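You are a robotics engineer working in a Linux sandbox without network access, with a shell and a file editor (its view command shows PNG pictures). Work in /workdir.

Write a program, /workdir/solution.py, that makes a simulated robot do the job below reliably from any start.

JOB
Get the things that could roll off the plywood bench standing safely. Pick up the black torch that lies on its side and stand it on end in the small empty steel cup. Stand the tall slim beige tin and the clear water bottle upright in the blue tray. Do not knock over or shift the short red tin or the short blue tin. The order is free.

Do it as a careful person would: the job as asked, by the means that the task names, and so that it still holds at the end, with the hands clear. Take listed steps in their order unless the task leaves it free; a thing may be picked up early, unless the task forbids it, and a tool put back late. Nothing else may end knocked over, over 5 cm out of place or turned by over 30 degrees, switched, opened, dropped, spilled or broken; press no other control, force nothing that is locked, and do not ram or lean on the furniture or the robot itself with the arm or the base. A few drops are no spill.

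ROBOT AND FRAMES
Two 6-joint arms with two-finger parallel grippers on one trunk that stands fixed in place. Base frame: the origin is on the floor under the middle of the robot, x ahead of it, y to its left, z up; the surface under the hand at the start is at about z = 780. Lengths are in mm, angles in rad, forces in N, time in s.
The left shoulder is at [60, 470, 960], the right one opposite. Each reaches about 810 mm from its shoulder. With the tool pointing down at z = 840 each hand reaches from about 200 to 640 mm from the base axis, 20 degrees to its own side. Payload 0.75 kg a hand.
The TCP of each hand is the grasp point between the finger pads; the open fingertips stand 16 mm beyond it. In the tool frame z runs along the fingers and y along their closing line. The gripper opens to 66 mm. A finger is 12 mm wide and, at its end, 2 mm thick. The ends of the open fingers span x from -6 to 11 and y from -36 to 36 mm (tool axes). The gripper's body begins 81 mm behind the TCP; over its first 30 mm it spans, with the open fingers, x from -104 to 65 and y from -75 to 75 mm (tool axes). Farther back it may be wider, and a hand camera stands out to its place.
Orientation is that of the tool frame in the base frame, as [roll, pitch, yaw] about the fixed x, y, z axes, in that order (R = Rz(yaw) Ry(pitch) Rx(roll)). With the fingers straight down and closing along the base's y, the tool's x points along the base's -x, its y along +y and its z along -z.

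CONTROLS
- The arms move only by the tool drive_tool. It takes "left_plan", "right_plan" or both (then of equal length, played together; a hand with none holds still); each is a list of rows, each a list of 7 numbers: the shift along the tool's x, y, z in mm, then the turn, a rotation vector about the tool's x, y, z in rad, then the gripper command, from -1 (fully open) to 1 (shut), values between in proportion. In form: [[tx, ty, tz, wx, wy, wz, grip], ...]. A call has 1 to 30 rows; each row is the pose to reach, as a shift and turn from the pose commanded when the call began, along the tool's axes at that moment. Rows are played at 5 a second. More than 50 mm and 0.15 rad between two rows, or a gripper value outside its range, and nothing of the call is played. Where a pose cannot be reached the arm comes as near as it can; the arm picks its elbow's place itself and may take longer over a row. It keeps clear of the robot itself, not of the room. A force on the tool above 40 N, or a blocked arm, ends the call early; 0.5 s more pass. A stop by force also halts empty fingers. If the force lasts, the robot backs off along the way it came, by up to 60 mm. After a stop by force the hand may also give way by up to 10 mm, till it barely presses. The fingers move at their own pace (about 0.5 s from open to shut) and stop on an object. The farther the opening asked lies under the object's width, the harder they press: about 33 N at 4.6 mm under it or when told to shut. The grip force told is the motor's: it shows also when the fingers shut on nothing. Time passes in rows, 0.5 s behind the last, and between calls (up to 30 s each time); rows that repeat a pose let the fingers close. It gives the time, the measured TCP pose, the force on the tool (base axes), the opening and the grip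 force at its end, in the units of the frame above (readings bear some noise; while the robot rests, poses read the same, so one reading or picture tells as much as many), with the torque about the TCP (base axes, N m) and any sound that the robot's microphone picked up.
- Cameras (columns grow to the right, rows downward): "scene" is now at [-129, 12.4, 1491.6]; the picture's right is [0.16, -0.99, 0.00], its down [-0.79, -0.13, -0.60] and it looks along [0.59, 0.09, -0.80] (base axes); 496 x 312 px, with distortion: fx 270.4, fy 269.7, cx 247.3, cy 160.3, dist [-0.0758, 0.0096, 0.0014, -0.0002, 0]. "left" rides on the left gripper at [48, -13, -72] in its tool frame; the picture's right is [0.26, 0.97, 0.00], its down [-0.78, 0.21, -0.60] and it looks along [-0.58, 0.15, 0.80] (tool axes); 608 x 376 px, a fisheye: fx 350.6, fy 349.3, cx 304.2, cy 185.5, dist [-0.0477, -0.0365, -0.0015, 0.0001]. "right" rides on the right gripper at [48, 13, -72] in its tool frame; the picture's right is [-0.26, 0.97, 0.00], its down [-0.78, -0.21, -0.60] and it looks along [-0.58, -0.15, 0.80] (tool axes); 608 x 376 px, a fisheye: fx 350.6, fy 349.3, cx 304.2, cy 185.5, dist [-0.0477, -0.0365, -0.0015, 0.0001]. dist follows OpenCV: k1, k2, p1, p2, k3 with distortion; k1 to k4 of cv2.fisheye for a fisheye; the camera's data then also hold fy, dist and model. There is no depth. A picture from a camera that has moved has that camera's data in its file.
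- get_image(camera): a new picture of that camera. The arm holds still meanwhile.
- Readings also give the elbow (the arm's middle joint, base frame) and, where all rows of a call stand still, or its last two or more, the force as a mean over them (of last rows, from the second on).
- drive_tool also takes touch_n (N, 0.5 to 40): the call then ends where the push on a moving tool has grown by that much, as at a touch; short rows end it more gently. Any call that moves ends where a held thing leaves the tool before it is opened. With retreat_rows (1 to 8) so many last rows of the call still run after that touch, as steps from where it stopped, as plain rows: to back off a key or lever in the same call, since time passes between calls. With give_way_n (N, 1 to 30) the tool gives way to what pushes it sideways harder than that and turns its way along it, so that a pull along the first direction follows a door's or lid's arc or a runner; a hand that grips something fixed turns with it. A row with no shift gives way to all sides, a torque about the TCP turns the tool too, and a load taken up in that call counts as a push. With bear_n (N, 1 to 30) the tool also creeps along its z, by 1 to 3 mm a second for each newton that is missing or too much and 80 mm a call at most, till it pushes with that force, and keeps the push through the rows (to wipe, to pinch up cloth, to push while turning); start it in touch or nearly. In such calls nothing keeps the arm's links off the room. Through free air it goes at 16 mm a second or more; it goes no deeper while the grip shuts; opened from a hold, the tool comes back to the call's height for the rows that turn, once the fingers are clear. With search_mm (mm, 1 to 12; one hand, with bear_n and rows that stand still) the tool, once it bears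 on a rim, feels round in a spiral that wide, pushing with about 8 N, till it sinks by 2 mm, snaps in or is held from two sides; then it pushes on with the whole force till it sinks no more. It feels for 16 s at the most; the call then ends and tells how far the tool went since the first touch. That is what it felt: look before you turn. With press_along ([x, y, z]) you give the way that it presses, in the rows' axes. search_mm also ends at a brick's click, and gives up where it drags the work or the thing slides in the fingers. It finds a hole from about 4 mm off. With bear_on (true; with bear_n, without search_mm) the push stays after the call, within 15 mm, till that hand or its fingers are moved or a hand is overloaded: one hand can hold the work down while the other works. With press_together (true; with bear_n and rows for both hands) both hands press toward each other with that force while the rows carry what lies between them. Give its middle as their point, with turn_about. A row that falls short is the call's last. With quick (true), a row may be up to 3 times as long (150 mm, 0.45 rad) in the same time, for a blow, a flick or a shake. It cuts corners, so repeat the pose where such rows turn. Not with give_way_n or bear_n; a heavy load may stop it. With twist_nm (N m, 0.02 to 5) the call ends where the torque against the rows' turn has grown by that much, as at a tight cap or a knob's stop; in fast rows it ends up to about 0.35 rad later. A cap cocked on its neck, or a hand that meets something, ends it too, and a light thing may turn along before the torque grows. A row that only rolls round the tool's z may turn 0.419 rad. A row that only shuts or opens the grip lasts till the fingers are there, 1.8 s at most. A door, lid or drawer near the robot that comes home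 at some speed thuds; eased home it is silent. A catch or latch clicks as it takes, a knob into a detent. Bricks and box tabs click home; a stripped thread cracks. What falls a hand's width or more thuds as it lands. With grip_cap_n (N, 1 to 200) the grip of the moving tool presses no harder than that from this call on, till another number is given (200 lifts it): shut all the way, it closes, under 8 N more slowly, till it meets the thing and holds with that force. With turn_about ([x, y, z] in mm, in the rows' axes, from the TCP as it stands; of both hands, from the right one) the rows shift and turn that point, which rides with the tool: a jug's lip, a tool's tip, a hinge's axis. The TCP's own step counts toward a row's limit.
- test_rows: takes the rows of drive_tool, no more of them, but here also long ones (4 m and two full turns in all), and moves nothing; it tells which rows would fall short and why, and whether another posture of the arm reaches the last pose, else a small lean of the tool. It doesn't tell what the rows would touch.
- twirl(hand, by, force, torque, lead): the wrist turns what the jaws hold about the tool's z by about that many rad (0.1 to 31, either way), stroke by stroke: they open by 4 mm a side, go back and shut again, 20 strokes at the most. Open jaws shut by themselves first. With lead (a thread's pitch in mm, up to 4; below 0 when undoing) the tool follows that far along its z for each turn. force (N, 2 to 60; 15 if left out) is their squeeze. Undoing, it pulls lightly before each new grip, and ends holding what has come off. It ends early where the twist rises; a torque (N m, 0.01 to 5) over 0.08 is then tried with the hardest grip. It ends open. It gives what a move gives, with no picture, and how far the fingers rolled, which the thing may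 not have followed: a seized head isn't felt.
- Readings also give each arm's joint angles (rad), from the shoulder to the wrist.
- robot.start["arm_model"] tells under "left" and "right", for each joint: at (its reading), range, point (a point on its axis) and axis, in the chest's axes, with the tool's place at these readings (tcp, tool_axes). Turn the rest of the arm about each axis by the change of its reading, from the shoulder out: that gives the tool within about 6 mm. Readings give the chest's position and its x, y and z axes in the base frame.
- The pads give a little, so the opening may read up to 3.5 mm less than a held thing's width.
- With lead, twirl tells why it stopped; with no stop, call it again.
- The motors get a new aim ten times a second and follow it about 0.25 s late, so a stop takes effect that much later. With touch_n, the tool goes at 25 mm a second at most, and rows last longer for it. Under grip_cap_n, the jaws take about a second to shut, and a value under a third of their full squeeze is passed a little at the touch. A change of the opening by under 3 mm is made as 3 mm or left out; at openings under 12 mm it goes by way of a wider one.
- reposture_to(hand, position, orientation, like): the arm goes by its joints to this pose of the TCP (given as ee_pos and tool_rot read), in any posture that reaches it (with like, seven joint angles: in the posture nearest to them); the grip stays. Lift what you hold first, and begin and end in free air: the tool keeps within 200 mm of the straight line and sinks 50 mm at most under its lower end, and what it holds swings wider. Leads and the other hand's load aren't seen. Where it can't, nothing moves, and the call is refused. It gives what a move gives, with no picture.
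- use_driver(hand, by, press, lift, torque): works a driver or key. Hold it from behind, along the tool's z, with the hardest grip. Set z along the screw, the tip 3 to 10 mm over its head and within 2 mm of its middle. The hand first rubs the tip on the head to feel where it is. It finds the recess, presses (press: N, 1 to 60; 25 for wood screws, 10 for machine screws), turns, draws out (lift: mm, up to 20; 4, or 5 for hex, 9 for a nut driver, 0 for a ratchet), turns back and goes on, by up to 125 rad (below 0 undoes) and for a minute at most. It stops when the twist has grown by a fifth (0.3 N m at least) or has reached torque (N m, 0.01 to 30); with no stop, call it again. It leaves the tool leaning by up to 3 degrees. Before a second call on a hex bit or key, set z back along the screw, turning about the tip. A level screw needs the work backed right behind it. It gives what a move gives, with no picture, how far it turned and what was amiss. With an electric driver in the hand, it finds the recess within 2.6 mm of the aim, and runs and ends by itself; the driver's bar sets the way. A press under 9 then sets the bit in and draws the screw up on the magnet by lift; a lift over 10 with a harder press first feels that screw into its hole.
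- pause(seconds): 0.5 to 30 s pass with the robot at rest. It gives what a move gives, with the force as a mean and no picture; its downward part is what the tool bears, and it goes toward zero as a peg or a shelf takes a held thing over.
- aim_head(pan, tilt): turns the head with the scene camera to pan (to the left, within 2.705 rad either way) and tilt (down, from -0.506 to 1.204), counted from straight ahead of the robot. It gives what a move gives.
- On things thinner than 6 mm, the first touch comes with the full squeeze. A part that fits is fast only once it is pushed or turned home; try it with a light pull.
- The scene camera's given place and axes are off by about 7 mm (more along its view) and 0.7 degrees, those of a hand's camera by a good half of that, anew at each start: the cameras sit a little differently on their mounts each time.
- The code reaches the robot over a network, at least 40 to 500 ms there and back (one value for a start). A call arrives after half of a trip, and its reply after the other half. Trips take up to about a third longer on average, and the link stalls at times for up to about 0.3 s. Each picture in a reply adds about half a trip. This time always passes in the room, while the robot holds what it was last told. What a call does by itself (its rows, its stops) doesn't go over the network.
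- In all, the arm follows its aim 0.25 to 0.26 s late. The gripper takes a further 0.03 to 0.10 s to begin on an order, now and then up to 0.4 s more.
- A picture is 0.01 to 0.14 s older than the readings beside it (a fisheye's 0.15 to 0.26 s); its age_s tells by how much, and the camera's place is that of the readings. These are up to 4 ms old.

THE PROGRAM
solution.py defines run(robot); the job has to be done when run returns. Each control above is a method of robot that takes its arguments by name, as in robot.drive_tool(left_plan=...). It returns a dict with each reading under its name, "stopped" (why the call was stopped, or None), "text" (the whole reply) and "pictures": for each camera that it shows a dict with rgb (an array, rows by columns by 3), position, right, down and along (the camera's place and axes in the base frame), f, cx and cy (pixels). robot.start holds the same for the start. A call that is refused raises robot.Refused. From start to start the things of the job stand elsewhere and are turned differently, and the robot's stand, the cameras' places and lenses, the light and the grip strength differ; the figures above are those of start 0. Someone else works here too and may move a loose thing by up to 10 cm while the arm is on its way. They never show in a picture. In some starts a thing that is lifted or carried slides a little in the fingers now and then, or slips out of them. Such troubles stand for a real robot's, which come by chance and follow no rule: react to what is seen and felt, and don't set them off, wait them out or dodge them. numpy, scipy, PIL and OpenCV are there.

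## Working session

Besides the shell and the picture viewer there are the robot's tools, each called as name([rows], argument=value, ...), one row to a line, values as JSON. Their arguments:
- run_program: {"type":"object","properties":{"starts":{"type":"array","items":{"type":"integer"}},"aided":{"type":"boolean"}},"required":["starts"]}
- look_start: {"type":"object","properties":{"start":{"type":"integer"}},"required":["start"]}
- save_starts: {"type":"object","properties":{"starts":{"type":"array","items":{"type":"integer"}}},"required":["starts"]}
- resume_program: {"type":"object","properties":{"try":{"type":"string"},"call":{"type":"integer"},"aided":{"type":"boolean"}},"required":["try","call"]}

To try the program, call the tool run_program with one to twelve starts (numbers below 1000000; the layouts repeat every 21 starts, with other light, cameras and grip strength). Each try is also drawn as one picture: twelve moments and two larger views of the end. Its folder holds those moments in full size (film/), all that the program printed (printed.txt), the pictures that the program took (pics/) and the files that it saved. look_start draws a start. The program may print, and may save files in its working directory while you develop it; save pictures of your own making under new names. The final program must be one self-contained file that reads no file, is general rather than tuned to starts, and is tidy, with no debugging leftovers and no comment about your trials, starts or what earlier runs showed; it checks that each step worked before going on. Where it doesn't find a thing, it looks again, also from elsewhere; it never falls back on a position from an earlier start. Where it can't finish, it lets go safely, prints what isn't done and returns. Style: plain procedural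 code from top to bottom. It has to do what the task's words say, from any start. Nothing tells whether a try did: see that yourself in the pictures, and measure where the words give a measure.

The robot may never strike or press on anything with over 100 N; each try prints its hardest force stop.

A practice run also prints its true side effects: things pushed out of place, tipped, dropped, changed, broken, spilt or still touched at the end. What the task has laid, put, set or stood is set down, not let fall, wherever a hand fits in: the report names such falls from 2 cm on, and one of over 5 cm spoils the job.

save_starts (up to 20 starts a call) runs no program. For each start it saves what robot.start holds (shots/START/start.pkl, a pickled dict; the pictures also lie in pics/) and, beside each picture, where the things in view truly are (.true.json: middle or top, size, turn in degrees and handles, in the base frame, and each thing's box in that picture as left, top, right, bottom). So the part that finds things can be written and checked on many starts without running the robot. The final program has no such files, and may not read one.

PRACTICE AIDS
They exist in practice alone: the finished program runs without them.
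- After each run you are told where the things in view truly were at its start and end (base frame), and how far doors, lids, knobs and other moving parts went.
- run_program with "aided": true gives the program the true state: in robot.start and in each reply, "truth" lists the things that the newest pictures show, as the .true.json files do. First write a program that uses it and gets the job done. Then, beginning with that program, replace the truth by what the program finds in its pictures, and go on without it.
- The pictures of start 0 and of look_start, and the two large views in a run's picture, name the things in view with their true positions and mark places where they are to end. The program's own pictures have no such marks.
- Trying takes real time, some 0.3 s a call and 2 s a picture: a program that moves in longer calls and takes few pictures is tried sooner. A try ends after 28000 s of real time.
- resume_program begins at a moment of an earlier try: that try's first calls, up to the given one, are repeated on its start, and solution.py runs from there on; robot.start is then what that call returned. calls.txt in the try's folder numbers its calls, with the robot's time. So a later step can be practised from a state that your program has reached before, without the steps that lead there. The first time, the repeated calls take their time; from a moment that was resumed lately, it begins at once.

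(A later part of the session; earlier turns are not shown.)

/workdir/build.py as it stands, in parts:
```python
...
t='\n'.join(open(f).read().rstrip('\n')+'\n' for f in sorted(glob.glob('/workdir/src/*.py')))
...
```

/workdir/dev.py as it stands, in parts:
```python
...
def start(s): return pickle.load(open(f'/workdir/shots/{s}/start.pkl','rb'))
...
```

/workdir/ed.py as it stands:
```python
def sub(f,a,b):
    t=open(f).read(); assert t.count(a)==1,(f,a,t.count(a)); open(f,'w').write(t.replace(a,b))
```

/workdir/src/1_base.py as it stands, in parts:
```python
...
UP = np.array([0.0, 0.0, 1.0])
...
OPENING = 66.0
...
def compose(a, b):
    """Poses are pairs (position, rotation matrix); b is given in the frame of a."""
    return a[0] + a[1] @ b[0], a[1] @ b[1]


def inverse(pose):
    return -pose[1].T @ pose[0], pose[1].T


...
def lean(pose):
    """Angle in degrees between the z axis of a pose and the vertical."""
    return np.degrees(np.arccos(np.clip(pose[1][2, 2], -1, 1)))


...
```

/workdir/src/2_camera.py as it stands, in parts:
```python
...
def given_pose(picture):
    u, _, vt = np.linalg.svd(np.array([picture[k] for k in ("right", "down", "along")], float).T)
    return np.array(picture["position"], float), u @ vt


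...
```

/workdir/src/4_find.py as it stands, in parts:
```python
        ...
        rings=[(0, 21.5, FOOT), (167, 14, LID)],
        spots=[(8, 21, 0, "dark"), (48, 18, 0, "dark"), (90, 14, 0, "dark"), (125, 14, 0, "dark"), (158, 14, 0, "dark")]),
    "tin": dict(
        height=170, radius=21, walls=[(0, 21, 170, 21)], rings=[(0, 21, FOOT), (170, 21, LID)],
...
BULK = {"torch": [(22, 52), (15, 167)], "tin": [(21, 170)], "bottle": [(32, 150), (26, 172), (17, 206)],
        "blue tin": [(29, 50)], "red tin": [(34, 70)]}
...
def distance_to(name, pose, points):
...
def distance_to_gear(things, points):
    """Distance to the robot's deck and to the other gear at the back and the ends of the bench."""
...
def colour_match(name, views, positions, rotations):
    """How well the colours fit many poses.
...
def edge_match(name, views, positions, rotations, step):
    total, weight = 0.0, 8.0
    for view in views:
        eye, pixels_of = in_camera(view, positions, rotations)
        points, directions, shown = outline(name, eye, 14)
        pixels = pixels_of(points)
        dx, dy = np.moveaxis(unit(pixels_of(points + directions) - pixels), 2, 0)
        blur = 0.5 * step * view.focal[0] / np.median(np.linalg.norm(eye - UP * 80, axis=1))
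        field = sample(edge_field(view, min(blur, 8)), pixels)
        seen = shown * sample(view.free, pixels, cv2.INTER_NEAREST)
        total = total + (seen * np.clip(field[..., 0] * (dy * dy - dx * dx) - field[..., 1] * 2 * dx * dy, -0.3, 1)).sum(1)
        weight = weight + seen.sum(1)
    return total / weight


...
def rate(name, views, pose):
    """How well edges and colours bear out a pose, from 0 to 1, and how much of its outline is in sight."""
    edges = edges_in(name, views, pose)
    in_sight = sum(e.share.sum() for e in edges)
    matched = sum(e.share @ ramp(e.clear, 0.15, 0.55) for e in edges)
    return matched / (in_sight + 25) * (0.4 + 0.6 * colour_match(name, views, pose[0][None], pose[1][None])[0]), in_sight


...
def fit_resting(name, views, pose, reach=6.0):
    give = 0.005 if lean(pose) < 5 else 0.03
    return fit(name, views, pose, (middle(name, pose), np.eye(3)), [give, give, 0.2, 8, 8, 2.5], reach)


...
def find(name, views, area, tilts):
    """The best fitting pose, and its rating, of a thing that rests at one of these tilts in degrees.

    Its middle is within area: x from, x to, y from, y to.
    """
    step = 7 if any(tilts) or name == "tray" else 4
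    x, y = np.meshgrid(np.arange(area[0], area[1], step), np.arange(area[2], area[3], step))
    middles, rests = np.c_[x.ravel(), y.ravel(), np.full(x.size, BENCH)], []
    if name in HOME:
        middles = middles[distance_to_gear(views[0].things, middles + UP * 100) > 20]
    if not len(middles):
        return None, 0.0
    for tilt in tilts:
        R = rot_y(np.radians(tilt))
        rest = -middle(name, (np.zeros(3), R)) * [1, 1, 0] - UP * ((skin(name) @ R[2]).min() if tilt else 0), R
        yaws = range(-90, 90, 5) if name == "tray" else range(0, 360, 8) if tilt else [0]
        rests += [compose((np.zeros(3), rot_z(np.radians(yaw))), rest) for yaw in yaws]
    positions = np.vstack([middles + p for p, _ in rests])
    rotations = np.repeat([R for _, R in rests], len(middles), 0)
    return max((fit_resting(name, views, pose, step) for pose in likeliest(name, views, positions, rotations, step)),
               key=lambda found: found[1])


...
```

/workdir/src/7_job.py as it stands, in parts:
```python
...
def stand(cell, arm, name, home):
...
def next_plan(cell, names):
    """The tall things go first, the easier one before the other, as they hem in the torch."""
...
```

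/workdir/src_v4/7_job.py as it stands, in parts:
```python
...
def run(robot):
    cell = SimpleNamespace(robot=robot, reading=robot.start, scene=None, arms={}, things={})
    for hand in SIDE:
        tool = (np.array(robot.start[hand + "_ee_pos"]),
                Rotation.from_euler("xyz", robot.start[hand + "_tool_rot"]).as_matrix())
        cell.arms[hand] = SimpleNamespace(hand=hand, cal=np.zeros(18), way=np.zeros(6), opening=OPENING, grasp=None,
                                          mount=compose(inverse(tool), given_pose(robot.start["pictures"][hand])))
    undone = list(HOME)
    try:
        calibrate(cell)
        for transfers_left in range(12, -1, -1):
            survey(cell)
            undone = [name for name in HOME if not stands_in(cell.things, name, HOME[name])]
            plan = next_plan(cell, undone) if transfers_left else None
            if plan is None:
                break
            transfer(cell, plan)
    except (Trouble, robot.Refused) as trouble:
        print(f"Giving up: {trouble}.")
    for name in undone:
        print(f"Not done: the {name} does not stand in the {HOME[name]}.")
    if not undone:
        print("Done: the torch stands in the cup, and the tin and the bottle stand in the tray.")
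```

```bash
cd /workdir && cat src/5_plan.py src/6_motion.py
```

```text
# ---------------------------------------------------------------- clearance

# Balls (x, y, z, radius in the tool frame) that cover a finger, counted from its pad, and the hand.
FINGER_BALLS = np.array([[1, 2, 14, 6], [0, 5, 2, 9], [-1, 7, -14, 13], [-11, 9, -32, 11],
                         [7, 9, -32, 11], [-19, 13, -55, 15], [13, 13, -55, 15], [-3, 14, -68, 20]], float)
HAND_BALLS = np.array([[x, y, -90, 18] for x in (-12, 12) for y in (-62, -31, 0, 31, 62)] + [
    [50, 13, -85, 16], [50, -13, -85, 16], [28, 0, -100, 18], [-15, 0, -120, 32], [-55, 0, -125, 16],
    [-80, 0, -122, 26], [-104, 0, -116, 26], [0, 0, -160, 46], [0, 0, -200, 46]], float)
FINGERS = 2 * len(FINGER_BALLS)


def hand_balls(width):
    finger = FINGER_BALLS + [0, width / 2, 0, 0]
    return np.vstack([finger, finger * [1, -1, 1, 1], HAND_BALLS])


def arm_balls(arm, q, width):
    """Centres and radii of the balls that cover hand and arm."""
    (p, R), balls = tool_pose(arm.hand, q, arm.cal), hand_balls(width)
    elbow = shoulder(arm.hand) + rot_z(-SIDE[arm.hand] * q[0]) @ rot_y(q[1]) @ UPPER_ARM
    links = np.vstack([np.linspace(p - R[:, 2] * HAND, elbow, 7)[1:], np.linspace(elbow, shoulder(arm.hand), 7)[1:]])
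    return np.vstack([p + balls[:, :3] @ R.T, links]), np.r_[balls[:, 3], [46] * len(links)]


def clearance(things, arm, path, width, name=None, grasp=None):
    """The least room that the arm has along a joint path with its fingers so wide apart.

    With name, the fingers may come near that thing. With grasp too, the hand carries it so.
    """
    balls = [arm_balls(arm, q, width) for q in path]
    centres, radii = np.array([c for c, _ in balls]), balls[0][1]
    if grasp is not None:
        points = (skin(name) - grasp[0]) @ grasp[1]
        load = [p + points @ R.T for p, R in (tool_pose(arm.hand, q, arm.cal) for q in path)]
        centres, radii = np.hstack([centres, load]), np.r_[radii, np.zeros(len(points))]
    solid = np.s_[:, FINGERS if name else 0:]
    gaps = [(np.minimum(centres[..., 2] - BENCH, distance_to_gear(things, centres)) - radii)[solid].min()]
    for other, pose in things.items():
        gap = distance_to(other, pose, centres) - radii
        if other != name:
            gaps.append(gap.min())
        elif grasp is None:
            gaps.append(2.5 * gap[solid].min())
    return min(gaps)


# ---------------------------------------------------------------- planning

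JOINT_RANGE = np.array([[-3.054, -1.815, 0.4, -3.054, -1.833, -3.054], [3.054, 1.222, 3.107, 3.054, 2.199, 3.054]])
# How far from its foot a thing is gripped when standing or lying, how far its axis is then beyond the TCP,
# its width there, and the opening with which the fingers come to it.
GRIPS = {"tin": SimpleNamespace(standing=[138], lying=[116, 138], beyond=0, width=42, opening=64),
         "bottle": SimpleNamespace(standing=[196], lying=[196], beyond=0, width=30, opening=56),
         "torch": SimpleNamespace(standing=[114], lying=[100, 114, 132, 150], beyond=4, width=28, opening=48)}
PITCHES = (45, 55, 65, 78, 90, 100)
STANDOFF = 95.0
LIFTS = (65, 100, 130, 170, 235)
ROOMY = 30.0


def solve(arm, pose, bent):
    """Joint readings that truly give a pose with the wrist bent this way (1 or -1), or None."""
    branches = backward(arm.hand, compose(inverse(base_error(arm.hand, arm.cal)), pose))
    if not branches:
        return None
    q = branches[0 if bent > 0 else 1] - arm.cal[OFFSETS]
    within = (q > JOINT_RANGE[0] + 0.06).all() and (q < JOINT_RANGE[1] - 0.06).all()
    return q if within and q[4] * np.sign(bent) > 0.15 else None


def spaced(hand, path, step):
    """A joint path resampled so that the tool moves by step mm or step / 200 rad at most."""
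    poses = [forward(hand, q) for q in path]
    lengths = [max(np.linalg.norm(b[0] - a[0]), 200 * np.linalg.norm(rotvec_of(a[1].T @ b[1])), 1e-6)
               for a, b in zip(poses, poses[1:])]
    covered = np.r_[0, np.cumsum(lengths)]
    at = np.linspace(0, covered[-1], int(covered[-1] / step) + 2)
    return np.array([np.interp(at, covered, joint) for joint in np.transpose(path)]).T


def by_joints(arm, q, goal):
    return spaced(arm.hand, np.linspace(q, goal, 12), 15)


def straight(arm, q, pose, bow=0.0):
    """Joint path from q to a pose along a line, bowed sideways by bow; None if the arm cannot."""
    p, R = tool_pose(arm.hand, q, arm.cal)
    shift, rotvec = pose[0] - p, rotvec_of(pose[1] @ R.T)
    aside, path = bow * unit(np.cross(UP, shift)), [q]
    for t in np.linspace(0, 1, int(max(np.linalg.norm(shift), 200 * np.linalg.norm(rotvec)) / 15) + 2)[1:]:
        path.append(solve(arm, (p + t * shift + np.sin(np.pi * t) * aside, turn(t * rotvec) @ R), q[4]))
        if path[-1] is None or abs(path[-1] - path[-2]).max() > 0.4:
            return None


def backed_off(pose, by):
    return shifted(pose, -by * pose[1][:, 2])


def spun(pose, angle):
    return pose[0], pose[1] @ rot_z(angle)


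def grasp_of(name, height, pitch, camera_up):
    """The tool in a thing's frame, pitched so far from pointing along the thing to its foot."""
    R = rot_y(np.pi - pitch) @ rot_z(np.pi * camera_up)
    return UP * height - R[:, 2] * GRIPS[name].beyond, R


def crowding(room):
    return 40 * ((ROOMY + 5) / (np.clip(room, -4, ROOMY) + 5) - 1)


def strain(path):
    """Cost of nearing a joint's limit, a straight wrist or a straight elbow, where friction reads as force."""
    path = np.array(path)
    near_limit = max(0, 0.4 - abs(path[:, 4]).min()) + max(0, 0.3 - (JOINT_RANGE[1] - abs(path)).min())
    return 200 * near_limit + 2000 * max(0, 1.0 - path[:, 2].min()) ** 2


def stations(things, arm, name, grasp, rests):
    """The ways in which an arm can hold a thing at rest, with room to come, go and lift.

    rests are (pose, cost). The thing is round, so every turn about its own axis is tried.
    """
    found = []
    for pose, cost in rests:
        down = np.arctan2(-pose[1][2, 1], -pose[1][2, 0])
        for angle, bent in itertools.product(down + np.radians(np.arange(0, 360, 12)), (1, -1)):
            rest = spun(pose, angle)
            tool = compose(rest, grasp)
            slant = abs(tool[1][2, 1])
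            if tool[1][2, 2] > 0.2 or slant > 0.22:
                continue
            q = solve(arm, tool, bent)
            if q is None:
                continue
            path = [solve(arm, p, bent) for p in (backed_off(tool, STANDOFF / 2), backed_off(tool, STANDOFF),
                                                  shifted(tool, UP * LIFTS[1]))] + [q]
            if any(other is None or abs(other - q).max() > 1.2 for other in path):
                continue
            room = clearance({**things, name: rest}, arm, path, GRIPS[name].opening, name)
            if room > -3:
                found.append(SimpleNamespace(rest=rest, tool=tool, q=q,
                                             cost=cost + crowding(room) + strain(path) + 200 * slant))
    return sorted(found, key=lambda s: s.cost)


def places(things, name, home):
    """(pose, cost) of the spots where a thing could be stood: in the cup, in the tray or on the bench."""
    if home == "cup":
        return [((things[home][0] + UP * FLOOR[home], np.eye(3)), 0)]
    if home == "tray":
        x, y = TRAY[:2] - BULK[name][0][0] - 17
        spots = [things[home][0] + things[home][1] @ [along, across, FLOOR[home]]
                 for along in np.linspace(-x, x, 7) for across in (-y, y)]
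    else:
        spots = [np.array([x, y, BENCH]) for x in (320, 400) for y in range(-300, 301, 60)]
    rests = []
    for spot in spots:
        room = min((distance_to(other, pose, spot + skin(name)).min() for other, pose in things.items()
                    if other not in (name, home)), default=99)
        if room > 12:
            rests.append(((spot, np.eye(3)), crowding(room / 1.5) + (home == "bench") * abs(spot[1]) / 8))
    return sorted(rests, key=lambda rest: rest[1])[:8]


def carry_route(things, arm, name, grasp, q, goal):
    """The cost and the legs (up, across) of the best way to carry a thing from q to above the tool pose goal."""
    start, best = tool_pose(arm.hand, q, arm.cal), (np.inf, None)
    foot, axes = compose(start, inverse(grasp))
    height = (foot[2] + skin(name) @ axes[2]).min() - BENCH
    options = [(0.4 * (lift + drop) + extra, lift, drop, bow) for lift in LIFTS for drop in LIFTS
               for bow, extra in ((0, 0), (70, 10), (-70, 10), (None, 30))]
    for cost, lift, drop, bow in sorted(options, key=lambda option: option[0]):
        if cost >= best[0]:
            break
        up, above = straight(arm, q, shifted(start, UP * max(0, lift - height))), shifted(goal, UP * drop)
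        end = solve(arm, above, q[4])
        if up is None or end is None:
            continue
        across = by_joints(arm, up[-1], end) if bow is None else straight(arm, up[-1], above, bow)
        down = straight(arm, end, goal)
        if across is None or down is None:
            continue
        room = clearance(things, arm, across, GRIPS[name].width, name, grasp)
        cost += crowding(room + 5) + strain(across) / 2
        if room > 3 and cost < best[0]:
            upper_ends = np.vstack([up[len(up) // 2:], down[:len(down) // 2]])
            if clearance(things, arm, upper_ends, GRIPS[name].width, name, grasp) > 0:
                best = cost, (up, across)
    return best


def cheapest(things, plans):
    """The best of the first few plans once their routes are counted in, or None."""
    plans = sorted(plans, key=lambda plan: plan.cost)[:12]
    for plan in plans:
        cost, plan.legs = carry_route(things, plan.arm, plan.name, plan.grasp, plan.q, plan.put.tool)
        plan.cost += cost
    return min((plan for plan in plans if plan.legs), key=lambda plan: plan.cost, default=None)


def plan_transfer(things, arms, name, home):
    """The best arm, grasp and stations for taking a thing and standing it in home, or None."""
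    plans, rests = [], places(things, name, home)
    heights = GRIPS[name].lying if lean(things[name]) > 20 else GRIPS[name].standing
    for arm, height, pitch, camera_up in itertools.product(arms.values(), heights, PITCHES, (True, False)):
        grasp = grasp_of(name, height, np.radians(pitch), camera_up)
        manner = abs(pitch - 58) + 40 * (not camera_up) + (height - heights[0]) ** 2 / 10
        picks = stations(things, arm, name, grasp, [(things[name], manner)])
        puts = stations(things, arm, name, grasp, rests) if picks else []
        pairs = [SimpleNamespace(name=name, home=home, arm=arm, grasp=grasp, pick=pick, q=pick.q, put=put,
                                 cost=pick.cost + put.cost + 6 * abs(pick.q - put.q).sum())
                 for pick in picks for put in puts if pick.q[4] * put.q[4] > 0]
        plans += sorted(pairs, key=lambda plan: plan.cost)[:4]
    return cheapest(things, plans)


def plan_put(things, arm, name, home, grasp, q):
    """The best station in home for a thing that is already held, or None."""
    return cheapest(things, [
        SimpleNamespace(name=name, arm=arm, grasp=grasp, q=q, put=put, cost=put.cost + 6 * abs(q - put.q).sum())
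        for put in stations(things, arm, name, grasp, places(things, name, home)) if put.q[4] * q[4] > 0])

# ---------------------------------------------------------------- moving

# A joint comes to rest short of its command by this much, and sags under the arm's weight.
FRICTION = np.radians([0.2, 1.0, 0.56, 0.25, 0.28, 0.25])


class Trouble(Exception):
    """A step did not work as it should."""


class Stopped(Trouble):
    """The robot ended a move early."""


def sag(q):
    forearm = np.sin(q[1] + q[2])
    return np.radians([0, 1.19 * np.sin(q[1] + 0.2) + 0.78 * forearm, 0.33 * forearm, 0, 0, 0])


def joints(cell, arm):
    return joints_of(cell.reading, arm.hand)


def where(cell, arm):
    return tool_pose(arm.hand, joints(cell, arm), arm.cal)


def width_of(cell, arm):
    return cell.reading[arm.hand + "_gripper_width"]


def swing(cell, arm, goal):
    """Go to a set of joint readings by the joints, through free air."""
    command = goal - sag(goal) + FRICTION * np.sign(goal - joints(cell, arm))
    p, R = forward(arm.hand, command)
    cell.reading = cell.robot.reposture_to(hand=arm.hand, position=p.tolist(), like=np.insert(command, 2, 0).tolist(),
                                           orientation=Rotation.from_matrix(R).as_euler("xyz").tolist())
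    q = joints(cell, arm)
    arm.way = np.clip((command - q + sag(q)) / FRICTION, -1, 1)
    if cell.reading["stopped"] or abs(q - goal).max() > 0.15:
        raise Trouble(f"the {arm.hand} arm did not arrive: {cell.reading['stopped']}")


def follow(cell, arm, path, step):
    """Drive along a joint path by step mm a row, leading each joint by its friction."""
    turning_point = path[0]
    commands = [path[0] - sag(path[0]) + FRICTION * arm.way]
    way = np.where(arm.way < 0, -1.0, 1.0)
    for before, q in zip(path, path[1:]):
        back = (turning_point - q) * way > 0.15 * FRICTION
        way = np.where(back, -way, way)
        turning_point = np.where(back | ((q - turning_point) * way > 0), q, turning_point)
        commands += [at - sag(at) + FRICTION * way for at in (before, q)]
    arm.way = way
    poses = [forward(arm.hand, q) for q in spaced(arm.hand, commands, step)]
    for first in range(0, len(poses) - 1, 30):
        moves = [compose(inverse(poses[first]), pose) for pose in poses[first + 1:first + 31]]
        rows = [[*p.tolist(), *rotvec_of(R).tolist(), 1 - 2 * arm.opening / OPENING] for p, R in moves]
        cell.reading = cell.robot.drive_tool(**{arm.hand + "_plan": rows})
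        if cell.reading["stopped"]:
            raise Stopped(f"the {arm.hand} arm was stopped: {cell.reading['stopped']}")


def reach(cell, arm, pose, step=12, within=2.0):
    """Go straight to a tool pose, and correct what the soft joints leave over."""
    for _ in range(3):
        q = joints(cell, arm)
        path = straight(arm, q, pose)
        if path is None:
            raise Trouble(f"the {arm.hand} arm cannot reach where it should")
        follow(cell, arm, path, step)
        if np.linalg.norm(where(cell, arm)[0] - pose[0]) < within:
            return


def set_jaws(cell, arm, opening):
    arm.opening = opening
    cell.reading = cell.robot.drive_tool(**{arm.hand + "_plan": [[0] * 6 + [1 - 2 * opening / OPENING]] * 2})


def travel(cell, arm, goal):
    """Take the empty hand to a set of joint readings, over the top of what is in the way."""
    q, best = joints(cell, arm), (-np.inf, None)
    for height in BENCH + np.array([0, 200, 260, 320, 380]):
        stops = [q]
        for end in (q, goal):
            pose = tool_pose(arm.hand, end, arm.cal)
            if pose[0][2] < height - 20:
                stops.append(solve(arm, shifted(pose, UP * (height - pose[0][2])), end[4]))
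        stops = [stop for stop in stops if stop is not None] + [goal]
        path = np.vstack([by_joints(arm, a, b) for a, b in zip(stops, stops[1:])])
        room = clearance(cell.things, arm, path[2:-2] if len(path) > 4 else path, arm.opening)
        if room > best[0] + 3:
            best = room, stops
        if room > 1.5 * ROOMY:
            break
    if best[0] < min(0, clearance(cell.things, arm, [q], arm.opening)):
        raise Trouble(f"there is no clear way for the {arm.hand} arm")
    for stop in best[1][1:]:
        swing(cell, arm, stop)


def withdraw(cell, arm):
    """Draw the open fingers away from what may be between them, by the clearest way."""
    q, pose = joints(cell, arm), where(cell, arm)
    paths = [straight(arm, q, shifted(pose, STANDOFF * unit(UP * up - pose[1][:, 2] * back)))
             for back, up in ((1, 0), (1, 1), (0, 1))]
    paths = [path for path in paths if path is not None]
    if paths:
        follow(cell, arm, max(paths, key=lambda path: min(5, clearance(cell.things, arm, path[2:], arm.opening))), 12)


def posture(arm, x, y, z, pitch, heading, roll):
    """Joints for a tool at (x, y toward the arm's own side, z), headed off the plane of the arm."""
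    s = SIDE[arm.hand]
    p = np.array([x, s * y, z], float)
    line = p - shoulder(arm.hand)
    R = rot_z(np.arctan2(line[1], line[0]) + s * heading) @ rot_y(np.pi - pitch) @ rot_z(s * roll)
    return min(backward(arm.hand, (p, R)), key=lambda q: abs(q[3]))
```

```bash
cd /workdir && cat src/7_job.py; cat build.py ed.py
```

```text
# ---------------------------------------------------------------- looking

PARKED = (320, 360, 1130, 0.25, -0.7, 0)
LOOKOUTS = np.array([(400, 250, 1130, 0.8, 0.35, np.pi), (420, 100, 1090, 0.9, 0.45, np.pi),
                     (560, 80, 1090, 0.9, 0.4, np.pi), (400, 120, 1100, 0.9, -0.5, np.pi),
                     (340, 150, 1080, 0.3, 0, -1.5), (340, 120, 1070, 0.15, 0, 0), (340, 150, 1080, 0.3, 0, 1.5)])
WHOLE_BENCH = np.array([215, 790, -520, 520])
NAMES = ["tray", "cup", "blue tin", "red tin", "bottle", "tin", "torch"]
LYING = {"torch": 93.3, "tin": 90, "bottle": 90}
PROPPED = [35, 55, 75, 105, 125, 145]
SEEN, SURE = 0.36, 0.48


def picture_of(cell, camera):
    return cell.robot.get_image(camera=camera)["pictures"][camera]


def hide_arms(cell, view, but=None):
    for arm in cell.arms.values():
        if arm.hand != but:
            hide_balls(view, *arm_balls(arm, joints(cell, arm), width_of(cell, arm)))


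def look(cell, cameras=("scene", "left", "right")):
    """New views with their true poses and the robot masked out."""
    cell.reading = cell.robot.pause(seconds=0.5)
    views = []
    for camera in cameras:
        arm = cell.arms.get(camera)
        view = make_view(picture_of(cell, camera), compose(where(cell, arm), arm.mount) if arm else cell.scene)
        view.things = cell.things
        hide_arms(cell, view, camera)
        if arm:
            hide_fingers(view, arm.mount, width_of(cell, arm))
        else:
            mark_changes(view, cell.first_view)
        views.append(view)
    return views


def calibrate(cell):
    """Photograph the bench from many postures and solve for the errors of arms and cameras."""
    cell.reading = cell.robot.aim_head(pan=0.0, tilt=0.92)
    for arm in cell.arms.values():
        swing(cell, arm, posture(arm, *PARKED))
    picture = picture_of(cell, "scene")
    cell.first_view, shots = make_view(picture, given_pose(picture)), []
    hide_arms(cell, cell.first_view)
    for outward in (0, 90):
        for arm in cell.arms.values():
            for lookout in [*(LOOKOUTS + [0, outward, 0, 0, 0, 0]), PARKED]:
                swing(cell, arm, posture(arm, *lookout))
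                cell.reading = cell.robot.pause(seconds=0.5)
                shots.append((arm.hand, joints(cell, arm), make_view(picture_of(cell, arm.hand), None)))
        mounts = {hand: arm.mount for hand, arm in cell.arms.items()}
        cell.scene, cals, agreeing = solve_calibration(cell.first_view, shots, mounts)
        if min(agreeing.values()) >= 4:
            break
    if min(agreeing.values()) < 2:
        raise Trouble("the cameras could not be matched to each other")
    for hand, arm in cell.arms.items():
        arm.cal, arm.mount = cals[hand], camera_mount(arm.mount, cals[hand])


def search(cell, name, views, everywhere):
    """The best pose and rating for a thing, looking first where and as it was last seen."""
    attitudes = [[0], [LYING[name]]] if name in LYING else [[0]]
    searches, best = [(WHOLE_BENCH, tilts) for tilts in attitudes if everywhere], (None, 0.0)
    if name in cell.things:
        last = cell.things[name]
        near = np.repeat(middle(name, last)[:2], 2) + [-130, 130, -130, 130]
        searches[:0] = [(near, tilts) for tilts in (attitudes if lean(last) < 45 else attitudes[::-1])]
        searches += [(near, PROPPED)] * (everywhere and name in LYING)
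        pose, rating = fit_resting(name, views, last)
        best = pose, rating + 0.05
    for count, (area, tilts) in enumerate(searches):
        if count and best[1] >= SURE:
            break
        pose, rating = find(name, views, area, tilts)
        best = max(best, (pose, rating - 0.06 * (tilts is PROPPED)), key=lambda found: found[1])
    return best


def locate(cell, name, views, everywhere=True):
    """Bring a thing's pose up to date; tells whether it was seen."""
    pose, rating = search(cell, name, views, everywhere)
    if rating < SEEN:
        return False
    if name == "tin" and name in cell.things and lean(pose) > 20:
        # Its ends look alike, but when it topples its foot stays the nearer to where it was.
        reverse = compose(pose, (UP * SHAPES[name]["height"], rot_y(np.pi)))
        pose = min(pose, reverse, key=lambda way: np.linalg.norm((way[0] - cell.things[name][0])[:2]))
    cell.things[name] = pose
    return True


def watch(cell, views, but):
    """Follow those other things that are plainly no longer where they were."""
    for name in [name for name in cell.things if name != but]:
        pose, before = fit_resting(name, views, cell.things[name])
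        if before < SURE and rate(name, views, pose)[1] > 50:
            pose, rating = search(cell, name, views, False)
            if rating > max(before + 0.15, SEEN + 0.05):
                cell.things[name] = pose


def survey(cell):
    """Find all things with the hands parked, and from other places those that do not show."""
    views = look(cell)
    unseen = [name for name in NAMES if not locate(cell, name, views)]
    for lookouts in (LOOKOUTS[[1, 5]], LOOKOUTS[[2, 3]]):
        if not unseen:
            return
        for arm in cell.arms.values():
            for lookout in lookouts:
                travel(cell, arm, posture(arm, *lookout))
                views += look(cell, [arm.hand])
            travel(cell, arm, posture(arm, *PARKED))
        unseen = [name for name in unseen if not locate(cell, name, views)]
    for name in unseen:
        print(f"The {name} cannot be found.")
        cell.things.pop(name, None)


def stands_in(things, name, home):
    if name not in things or lean(things[name]) > 10:
        return False
    foot = things[name][0]
    if home == "bench":
        return True
    if home == "cup":
        return home in things and np.linalg.norm((foot - things[home][0])[:2]) < 35
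    return home in things and outside_tray(things[home], foot) < -15


# ---------------------------------------------------------------- handling

def aligned(pose, like):
    """The pose of a round thing, turned about its axis to match another."""
    M = pose[1].T @ like[1]
    return spun(pose, np.arctan2(M[1, 0] - M[0, 1], M[0, 0] + M[1, 1]))


def holds(cell, arm, name):
    return arm.opening == 0 and abs(width_of(cell, arm) - GRIPS[name].width) < 9


def pick_up(cell, plan):
    """Close in on a thing in steps, with a look before each, and grip it."""
    arm, name, rest = plan.arm, plan.name, plan.pick.rest
    travel(cell, arm, solve(arm, backed_off(plan.pick.tool, STANDOFF), plan.q[4]))
    for back in (45, 0, 0):
        views = look(cell)
        watch(cell, views, name)
        if not locate(cell, name, views, everywhere=False):
            raise Trouble(f"the {name} is out of sight")
        seen = aligned(cell.things[name], rest)
        if np.linalg.norm(seen[0] - rest[0]) > 15 or np.linalg.norm(seen[1] - rest[1]) > 0.2:
            raise Trouble(f"the {name} is no longer where it was")
        rest, goal = seen, backed_off(compose(seen, plan.grasp), back)
        path = straight(arm, joints(cell, arm), goal)
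        if path is None or clearance(cell.things, arm, path, GRIPS[name].opening, name) < -6:
            raise Trouble(f"the way to the {name} is blocked")
        if np.linalg.norm(goal[0] - where(cell, arm)[0]) > 3:
            arm.opening = GRIPS[name].opening
            reach(cell, arm, goal, within=1.5 + back / 10)
    set_jaws(cell, arm, 0)
    if not holds(cell, arm, name):
        raise Trouble(f"the fingers missed the {name}")
    arm.grasp = compose(inverse(rest), where(cell, arm))
    arm.gripped = arm.grasp[0]


def check_load(cell, arm, name):
    """See that the thing is still held, how it now sits in the fingers, and where the others are."""
    views, tool = look(cell), where(cell, arm)
    cell.things[name] = compose(tool, inverse(arm.grasp))
    if not holds(cell, arm, name):
        raise Trouble(f"the {name} has slipped out of the fingers")
    pose, rating = find_in_hand(name, views, tool, arm.grasp, arm.gripped)
    if rating >= SEEN:
        cell.things[name], arm.grasp = pose, compose(inverse(pose), tool)
    watch(cell, views, name)


def carry(cell, arm, name, home):
    """Lift the held thing clear and take it over a free spot in home; returns its pose on that spot."""
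    for _ in range(7):
        plan = plan_put(cell.things, arm, name, home, arm.grasp, joints(cell, arm))
        if plan is None:
            break
        up, across = plan.legs
        top = tool_pose(arm.hand, up[-1], arm.cal)
        high_enough = top[0][2] - where(cell, arm)[0][2] < 10
        if high_enough:
            follow(cell, arm, np.vstack([up[0], across[1:]]), 20)
        else:
            reach(cell, arm, top, within=6)
        check_load(cell, arm, name)
        if high_enough:
            return plan.put.rest
    raise Trouble(f"there is no clear way to the {home} with the {name}")


def lower(cell, arm, goal):
    """Go down in short steps to a tool pose and past it, till the load is felt to rest; tells whether it does."""
    for height in np.arange(where(cell, arm)[0][2] - goal[0][2] - 14, -30, -8):
        path = straight(arm, joints(cell, arm), shifted(goal, UP * height))
        if path is None:
            return False
        follow(cell, arm, path, 4)
        if where(cell, arm)[0][2] > goal[0][2] + height + 5.5:
            return True
    return False


def set_down(cell, arm, name, home, rest):
    """Bring the held thing down to the rim of home and then to the pose rest; tells whether it stands there."""
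    for height in (82 if home == "cup" else 48, 22):
        goal = compose(rest, arm.grasp)
        path = straight(arm, joints(cell, arm), goal)
        if path is None or not stands_in({**cell.things, name: rest}, name, home):
            return False
        if clearance(cell.things, arm, path, GRIPS[name].width, name, arm.grasp) < -3:
            return False
        reach(cell, arm, shifted(goal, UP * height), within=3)
        resting = height < 30 and lower(cell, arm, goal)
        check_load(cell, arm, name)
    pose = cell.things[name]
    return resting and stands_in(cell.things, name, home) and lean(pose) < 6 and pose[0][2] < rest[0][2] + 25


def stand(cell, arm, name, home):
    for _ in range(3):
        try:
            if set_down(cell, arm, name, home, carry(cell, arm, name, home)):
                return
        except Stopped as stop:
            print(f"Checking the load: {stop}.")
            check_load(cell, arm, name)
    raise Trouble(f"the {name} could not be stood in the {home}")


def put_aside(cell, arm, name):
    """Stand the held thing on the bench or, failing that, lower it till it rests on something."""
    try:
        stand(cell, arm, name, "bench")
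    except Trouble:
        if holds(cell, arm, name):
            foot, axes = compose(where(cell, arm), inverse(arm.grasp))
            lower(cell, arm, shifted(where(cell, arm), UP * (BENCH - (foot[2] + skin(name) @ axes[2]).min())))


def transfer(cell, plan):
    arm, name = plan.arm, plan.name
    try:
        pick_up(cell, plan)
        cell.unsettled.add(name)
        stand(cell, arm, name, plan.home)
        cell.unsettled.remove(name)
    except (Trouble, cell.robot.Refused) as trouble:
        print(f"Starting over: {trouble}.")
        if holds(cell, arm, name):
            put_aside(cell, arm, name)
    finally:
        set_jaws(cell, arm, GRIPS[name].opening)
    withdraw(cell, arm)
    travel(cell, arm, posture(arm, *PARKED))
    set_jaws(cell, arm, OPENING)


def next_plan(cell, names):
    """The tall things go first, the easier one before the other, as they hem in the torch."""
    names = [name for name in names if name in cell.things and HOME[name] in cell.things]
    tall = [name for name in names if name != "torch"]
    for group, via_bench in ((tall, False), (set(names) - set(tall), False), (names, True)):
        plans = [plan_transfer(cell.things, cell.arms, name, "bench" if via_bench else HOME[name]) for name in group]
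        if any(plans):
            return min(filter(None, plans), key=lambda plan: plan.cost)
    return None


def run(robot):
    cell = SimpleNamespace(robot=robot, reading=robot.start, scene=None, first_view=None,
                           arms={}, things={}, unsettled=set())
    for hand in SIDE:
        tool = (np.array(robot.start[hand + "_ee_pos"]),
                Rotation.from_euler("xyz", robot.start[hand + "_tool_rot"]).as_matrix())
        cell.arms[hand] = SimpleNamespace(hand=hand, cal=np.zeros(18), way=np.zeros(6), opening=OPENING, grasp=None,
                                          mount=compose(inverse(tool), given_pose(robot.start["pictures"][hand])))
    undone = list(HOME)
    try:
        calibrate(cell)
        for transfers_left in range(12, -1, -1):
            survey(cell)
            undone = [name for name in HOME if not stands_in(cell.things, name, HOME[name])]
            plan = next_plan(cell, sorted(cell.unsettled.union(undone))) if transfers_left else None
            if plan is None:
                break
            transfer(cell, plan)
    except (Trouble, robot.Refused) as trouble:
        print(f"Giving up: {trouble}.")
    for name in undone:
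        print(f"Not done: the {name} does not stand in the {HOME[name]}.")
    if not undone:
        print("Done: the torch stands in the cup, and the tin and the bottle stand in the tray.")
import glob,sys,pickle,numpy as np
t='\n'.join(open(f).read().rstrip('\n')+'\n' for f in sorted(glob.glob('/workdir/src/*.py')))
if 'final' not in sys.argv:
    drops={}
    for a in sys.argv[2:] if 'drop' in sys.argv else []:
        s,thing,phase,frac=a.split(':')
        drops[tuple(np.array(pickle.load(open(f'/workdir/shots/{s}/start.pkl','rb'))['pictures']['scene']['position']).tolist())]=(thing,phase,float(frac))
    t+=open('/workdir/devwrap.py').read()+'_DROPS=%r\n'%drops
open('/workdir/solution.py','w').write(t)
def sub(f,a,b):
    t=open(f).read(); assert t.count(a)==1,(f,a,t.count(a)); open(f,'w').write(t.replace(a,b))
```

```bash
cd /workdir && cp -r src src_v5 && cat > e1.py <<'EOF'
from ed import sub
J='src/7_job.py'; F='src/4_find.py'
sub(J,'PROPPED = [35, 55, 75, 105, 125, 145]','PROPPED = [30, 45, 60, 75, 105, 120, 135, 150]')
sub(J,'''        cell.unsettled.add(name)
        stand(cell, arm, name, plan.home)
        cell.unsettled.remove(name)
''','''        stand(cell, arm, name, plan.home)
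''')
sub(J,'''    cell = SimpleNamespace(robot=robot, reading=robot.start, scene=None, first_view=None,
                           arms={}, things={}, unsettled=set())
''','''    cell = SimpleNamespace(robot=robot, reading=robot.start, scene=None, first_view=None, arms={}, things={})
''')
sub(J,'''        cell.arms[hand] = SimpleNamespace(hand=hand, cal=np.zeros(18), way=np.zeros(6), opening=OPENING, grasp=None,
                                          mount=compose(inverse(tool), given_pose(robot.start["pictures"][hand])))
''','''        mount = compose(inverse(tool), given_pose(robot.start["pictures"][hand]))
        cell.arms[hand] = SimpleNamespace(hand=hand, cal=np.zeros(18), mount=mount, way=np.zeros(6),
                                          opening=OPENING, grasp=None, gripped=None)
''')
sub(J,'next_plan(cell, sorted(cell.unsettled.union(undone)))','next_plan(cell, undone)')
sub(F,'''        middles = middles[distance_to_gear(views[0].things, middles + UP * 100) > 20]
''','''        things = views[0].things
        gaps = [distance_to(other, things[other], middles + UP * 20) for other in BULK if other in things.keys() - {name}]
        middles = middles[np.min([distance_to_gear(things, middles + UP * 100) - 20, *gaps], 0) > 0]
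''')
sub(F,'''    give = 0.005 if lean(pose) < 5 else 0.03
''','''    give = 0.005 if lean(pose) < 5 else 0.03 if abs(lean(pose) - 90) < 8 else 0.08
''')
EOF
python3 e1.py && cat t23.py && cat devwrap.py && cat dev.py | head -80
```

```text
from dev import *
from t3 import desc,arms
L=looks('runs/011_start28'); o=[o for o in L if len(o['views'])==3][-1]; th=dict(o['before']); V=views_of(o,th); print(o['call'],middle('torch',th['torch']),th['cup'][0])
for tilts in ([35],[45],[55],PROPPED):
    p,r=find('torch',V,np.repeat(middle('torch',th['torch'])[:2],2)+[-130,130,-130,130],tilts)
    print(tilts,middle('torch',p),p[1][:,2],'%.2f'%r,'col %.2f'%colour_match('torch',V,p[0][None],p[1][None])[0],rate('torch',V,p)[1])
ax=np.array([np.cos(np.radians(-13))*np.sin(np.radians(44)),np.sin(np.radians(-13))*np.sin(np.radians(44)),np.cos(np.radians(44))])
p=(np.array([509,92,857])-83.5*ax,rot_z(np.radians(-13))@rot_y(np.radians(44))); p,r=fit_resting('torch',V,p)
print('true',middle('torch',p),p[1][:,2],'%.2f'%r,'col %.2f'%colour_match('torch',V,p[0][None],p[1][None])[0],rate('torch',V,p)[1])
ims=[]
for v in V:
    im=v.rgb.copy(); draw(im,v,'torch',p); ims.append(im)
save('a',tile(ims,3))
th['torch']=p
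for home in ('cup','bench'):
    pl=plan_transfer(th,arms,'torch',home); print(home,pl and (pl.grasp[0][2],desc(th,pl)))
th27=looks('runs/011_start27')[-1]['after']
C=[th27]+[c[1] for f in (1,2) for c in pickle.load(open('v/mc%d.pkl'%f,'rb')) if c[2] is None or c[2][1]>460]
GRIPS['torch']=SimpleNamespace(standing=[22],lying=[22],beyond=0,width=43,opening=64)
for th in C:
    pl=plan_transfer(th,arms,'torch','bench'); print('head',middle('torch',th['torch']),pl and desc(th,pl))

# ================= DEV WRAPPER
import pickle as _pk, traceback as _tb, sys as _sys
_LOG=[]; _EV=[]
class _Rec:
    def __init__(s,r):
        s.r=r; s.start=r.start; s.Refused=r.Refused; _LOG.append(('start',{},r.start)); s.drop=None
        for k,v in _DROPS.items():
            if max(abs(a-b) for a,b in zip(k,r.start['pictures']['scene']['position']))<0.6: s.drop=v
    def inject(s,k):
        f=_sys._getframe(3); by=f.f_code.co_name
        if by=='reach': f=f.f_back; phase='lift'
        else: phase='across'
        if f.f_code.co_name!='carry' or (f.f_locals['name'],phase)!=s.drop[:2]: return None
        (key,rows),=k.items(); m=max(1,round(len(rows)*s.drop[2])); print('INJECTED DROP',s.drop,len(_LOG)); s.drop=None
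        s.r.drive_tool(**{key:rows[:m]})
        r=dict(s.r.drive_tool(**{key:[[0]*6+[-0.8]]*4+[[0]*6+[1]]*4})); r['stopped']='the held thing left the tool'
        return r
    def __getattr__(s,n):
        def f(**k):
            try: r=(s.inject(k) if n=='drive_tool' and s.drop else None) or getattr(s.r,n)(**k)
            except s.r.Refused as e:
                _LOG.append((n,k,{'refused':str(e)})); raise
            _LOG.append((n,k,r)); return r
        return f
_run=run
def run(robot):
    try: _run(_Rec(robot))
    except Exception: _tb.print_exc()
    finally: _pk.dump(_LOG,open('log.pkl','wb'))
import glob,pickle,json,time,sys,os
for f in sorted(glob.glob('/workdir/src/*.py')): exec(compile(open(f).read(),f,'exec'))
np.set_printoptions(suppress=True,linewidth=170,precision=2)
def start(s): return pickle.load(open(f'/workdir/shots/{s}/start.pkl','rb'))
def truth(s):
    T={}
    for cc in ['scene','left','right']:
        for t in json.load(open(f'/workdir/shots/{s%21}/pics/000_{cc}.true.json'))['things']: T[t['name']]=t
    return T
def save(n,rgb): cv2.imwrite('/workdir/v/'+n+'.png',rgb[...,::-1])
def tile(ims,cols):
    H=max(i.shape[0] for i in ims);W=max(i.shape[1] for i in ims); rows=(len(ims)+cols-1)//cols
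    M=np.zeros((rows*H,cols*W,3),np.uint8)
    for k,i in enumerate(ims):
        r,c=divmod(k,cols); M[r*H:r*H+i.shape[0],c*W:c*W+i.shape[1]]=i
    return M
def nominal_mounts(d):
    return {h:compose(inverse((np.array(d[h+'_ee_pos']),Rotation.from_euler('xyz',d[h+'_tool_rot']).as_matrix())),given_pose(d['pictures'][h])) for h in SIDE}
def load_run(d):
    s=int(d.split('start')[1]); log=pickle.load(open(d+'/log.pkl','rb')); out=[]
    for n,k,r in log:
        if 'left_ee_pos' in r: last=r
        for c,p in r['pictures'].items():
            v=make_view(p,given_pose(p)); v.rgb=p['rgb']; out.append((c,None if c=='scene' else joints_of(last,c),v))
    return s,out
NAMES={'torch':'torch','tin':'flux tin','bottle':'water bottle','cup':'counting cup','tray':'blue tray','blue tin':'tips tin','red tin':'paste tin'}
def draw(im,view,name,pose,k=1,col=(0,255,0)):
    eye,px=in_camera(view,pose[0][None],pose[1][None]); P,D,S=outline(name,eye,5)
    for u,v in px(P)[S]:
        if abs(u)<2000 and abs(v)<2000: cv2.circle(im,(int((u+.5)*k),int((v+.5)*k)),1,col,-1)
DNAMES={'torch':'torch','tin':'flux tin','bottle':'water bottle','cup':'counting cup','tray':'blue tray','blue tin':'tips tin','red tin':'paste tin'}
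def views_of(o,things):
    V=[]
    for p,pose,free in o['views']:
        v=make_view(p,pose); v.rgb=p['rgb']; v.free=np.unpackbits(free)[:v.free.size].reshape(v.free.shape); v.things=things; V.append(v)
    if not V[0].fisheye: mark_changes(V[0],make_view(o['first'],None) if 'first' in o else V[0])
    return V
def looks(d):
    L=pickle.load(open(d+'/looks.pkl','rb'))
    for o in L: o['first']=L[0]['views'][0][0]
    return L
```

```bash
cd /workdir && export OMP_NUM_THREADS=1 && head -9 t23.py > t24.py && time python3 t24.py; python3 build.py final && awk 'length>120{print FILENAME": "FNR": "length}' solution.py; python3 -m pyflakes solution.py 2>&1 | head; wc -l solution.py; grep -n -i "debug\|truth\|pickle\|open(" solution.py
```

```text
231 [479.59  92.35 998.07] [477.48  94.2  776.44]
[35] [530.87  90.26 863.06] [ 0.51 -0.33  0.79] 0.35 col 0.76 175.89793
[45] [506.99  88.47 852.32] [ 0.72 -0.18  0.68] 0.48 col 0.75 163.26286
[55] [493.8   91.73 842.99] [ 0.74 -0.18  0.65] 0.38 col 0.69 177.00217
[30, 45, 60, 75, 105, 120, 135, 150] [506.99  88.47 852.32] [ 0.72 -0.18  0.68] 0.48 col 0.75 163.26286
true [504.17  92.16 855.55] [ 0.65 -0.1   0.75] 0.34 col 0.65 161.49554
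solution.py: 357: 122
solution.py: 532: 123
solution.py: 586: 121
solution.py: 653: 122
python3.13: No module named pyflakes
1339 solution.py
real	0m7.016s
user	0m6.729s
sys	0m0.221s
```

```bash
cd /workdir && cat > e2.py <<'EOF'
from ed import sub
F='src/4_find.py'
sub(F,'''        spots=[(8, 21, 0, "dark"), (48, 18, 0, "dark"), (90, 14, 0, "dark"), (125, 14, 0, "dark"), (158, 14, 0, "dark")]),
''','''        spots=[(h, r, 0, "dark") for h, r in ((8, 21), (48, 18), (90, 14), (125, 14), (158, 14))]),
''')
sub(F,'''        total = total + (seen * np.clip(field[..., 0] * (dy * dy - dx * dx) - field[..., 1] * 2 * dx * dy, -0.3, 1)).sum(1)
''','''        parallel = field[..., 0] * (dy * dy - dx * dx) - field[..., 1] * 2 * dx * dy
        total = total + (seen * np.clip(parallel, -0.3, 1)).sum(1)
''')
sub(F,'''    return matched / (in_sight + 25) * (0.4 + 0.6 * colour_match(name, views, pose[0][None], pose[1][None])[0]), in_sight
''','''    colours = colour_match(name, views, pose[0][None], pose[1][None])[0]
    return matched / (in_sight + 25) * (0.4 + 0.6 * colours), in_sight
''')
sub(F,'''        gaps = [distance_to(other, things[other], middles + UP * 20) for other in BULK if other in things.keys() - {name}]
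''','''        gaps = [distance_to(other, things[other], middles + UP * 20) for other in things.keys() & BULK.keys() - {name}]
''')
EOF
python3 e2.py && python3 build.py final && awk 'length>120{print FILENAME": "FNR": "length}' solution.py; python3 - <<'EOF'
import ast,re,collections
src=open('/workdir/solution.py').read(); t=ast.parse(src)
defs=[]
for n in t.body:
    if isinstance(n,(ast.FunctionDef,ast.ClassDef)): defs.append(n.name)
    elif isinstance(n,ast.Assign):
        for x in ast.walk(n.targets[0]):
            if isinstance(x,ast.Name): defs.append(x.id)
use=collections.Counter(n.id for n in ast.walk(t) if isinstance(n,ast.Name) and isinstance(n.ctx,ast.Load))
print('unused',[d for d in defs if not use[d]])
for f in ast.walk(t):
    if isinstance(f,ast.FunctionDef):
        st={n.id for n in ast.walk(f) if isinstance(n,ast.Name) and isinstance(n.ctx,ast.Store)}|{a.arg for a in f.args.args}
        ld={n.id for n in ast.walk(f) if isinstance(n,ast.Name) and isinstance(n.ctx,ast.Load)}
        if st-ld-{'_'}: print(f.name,st-ld)
print({'a':1,'b':2,'torch':3}.keys() & {'a':1,'torch':1}.keys() - {'torch'})
EOF
OMP_NUM_THREADS=1 python3 t24.py | tail -2
```

```text
unused ['run']
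{'a'}
[30, 45, 60, 75, 105, 120, 135, 150] [506.99  88.47 852.32] [ 0.72 -0.18  0.68] 0.48 col 0.75 163.26286
true [504.17  92.16 855.55] [ 0.65 -0.1   0.75] 0.34 col 0.65 161.49554
```

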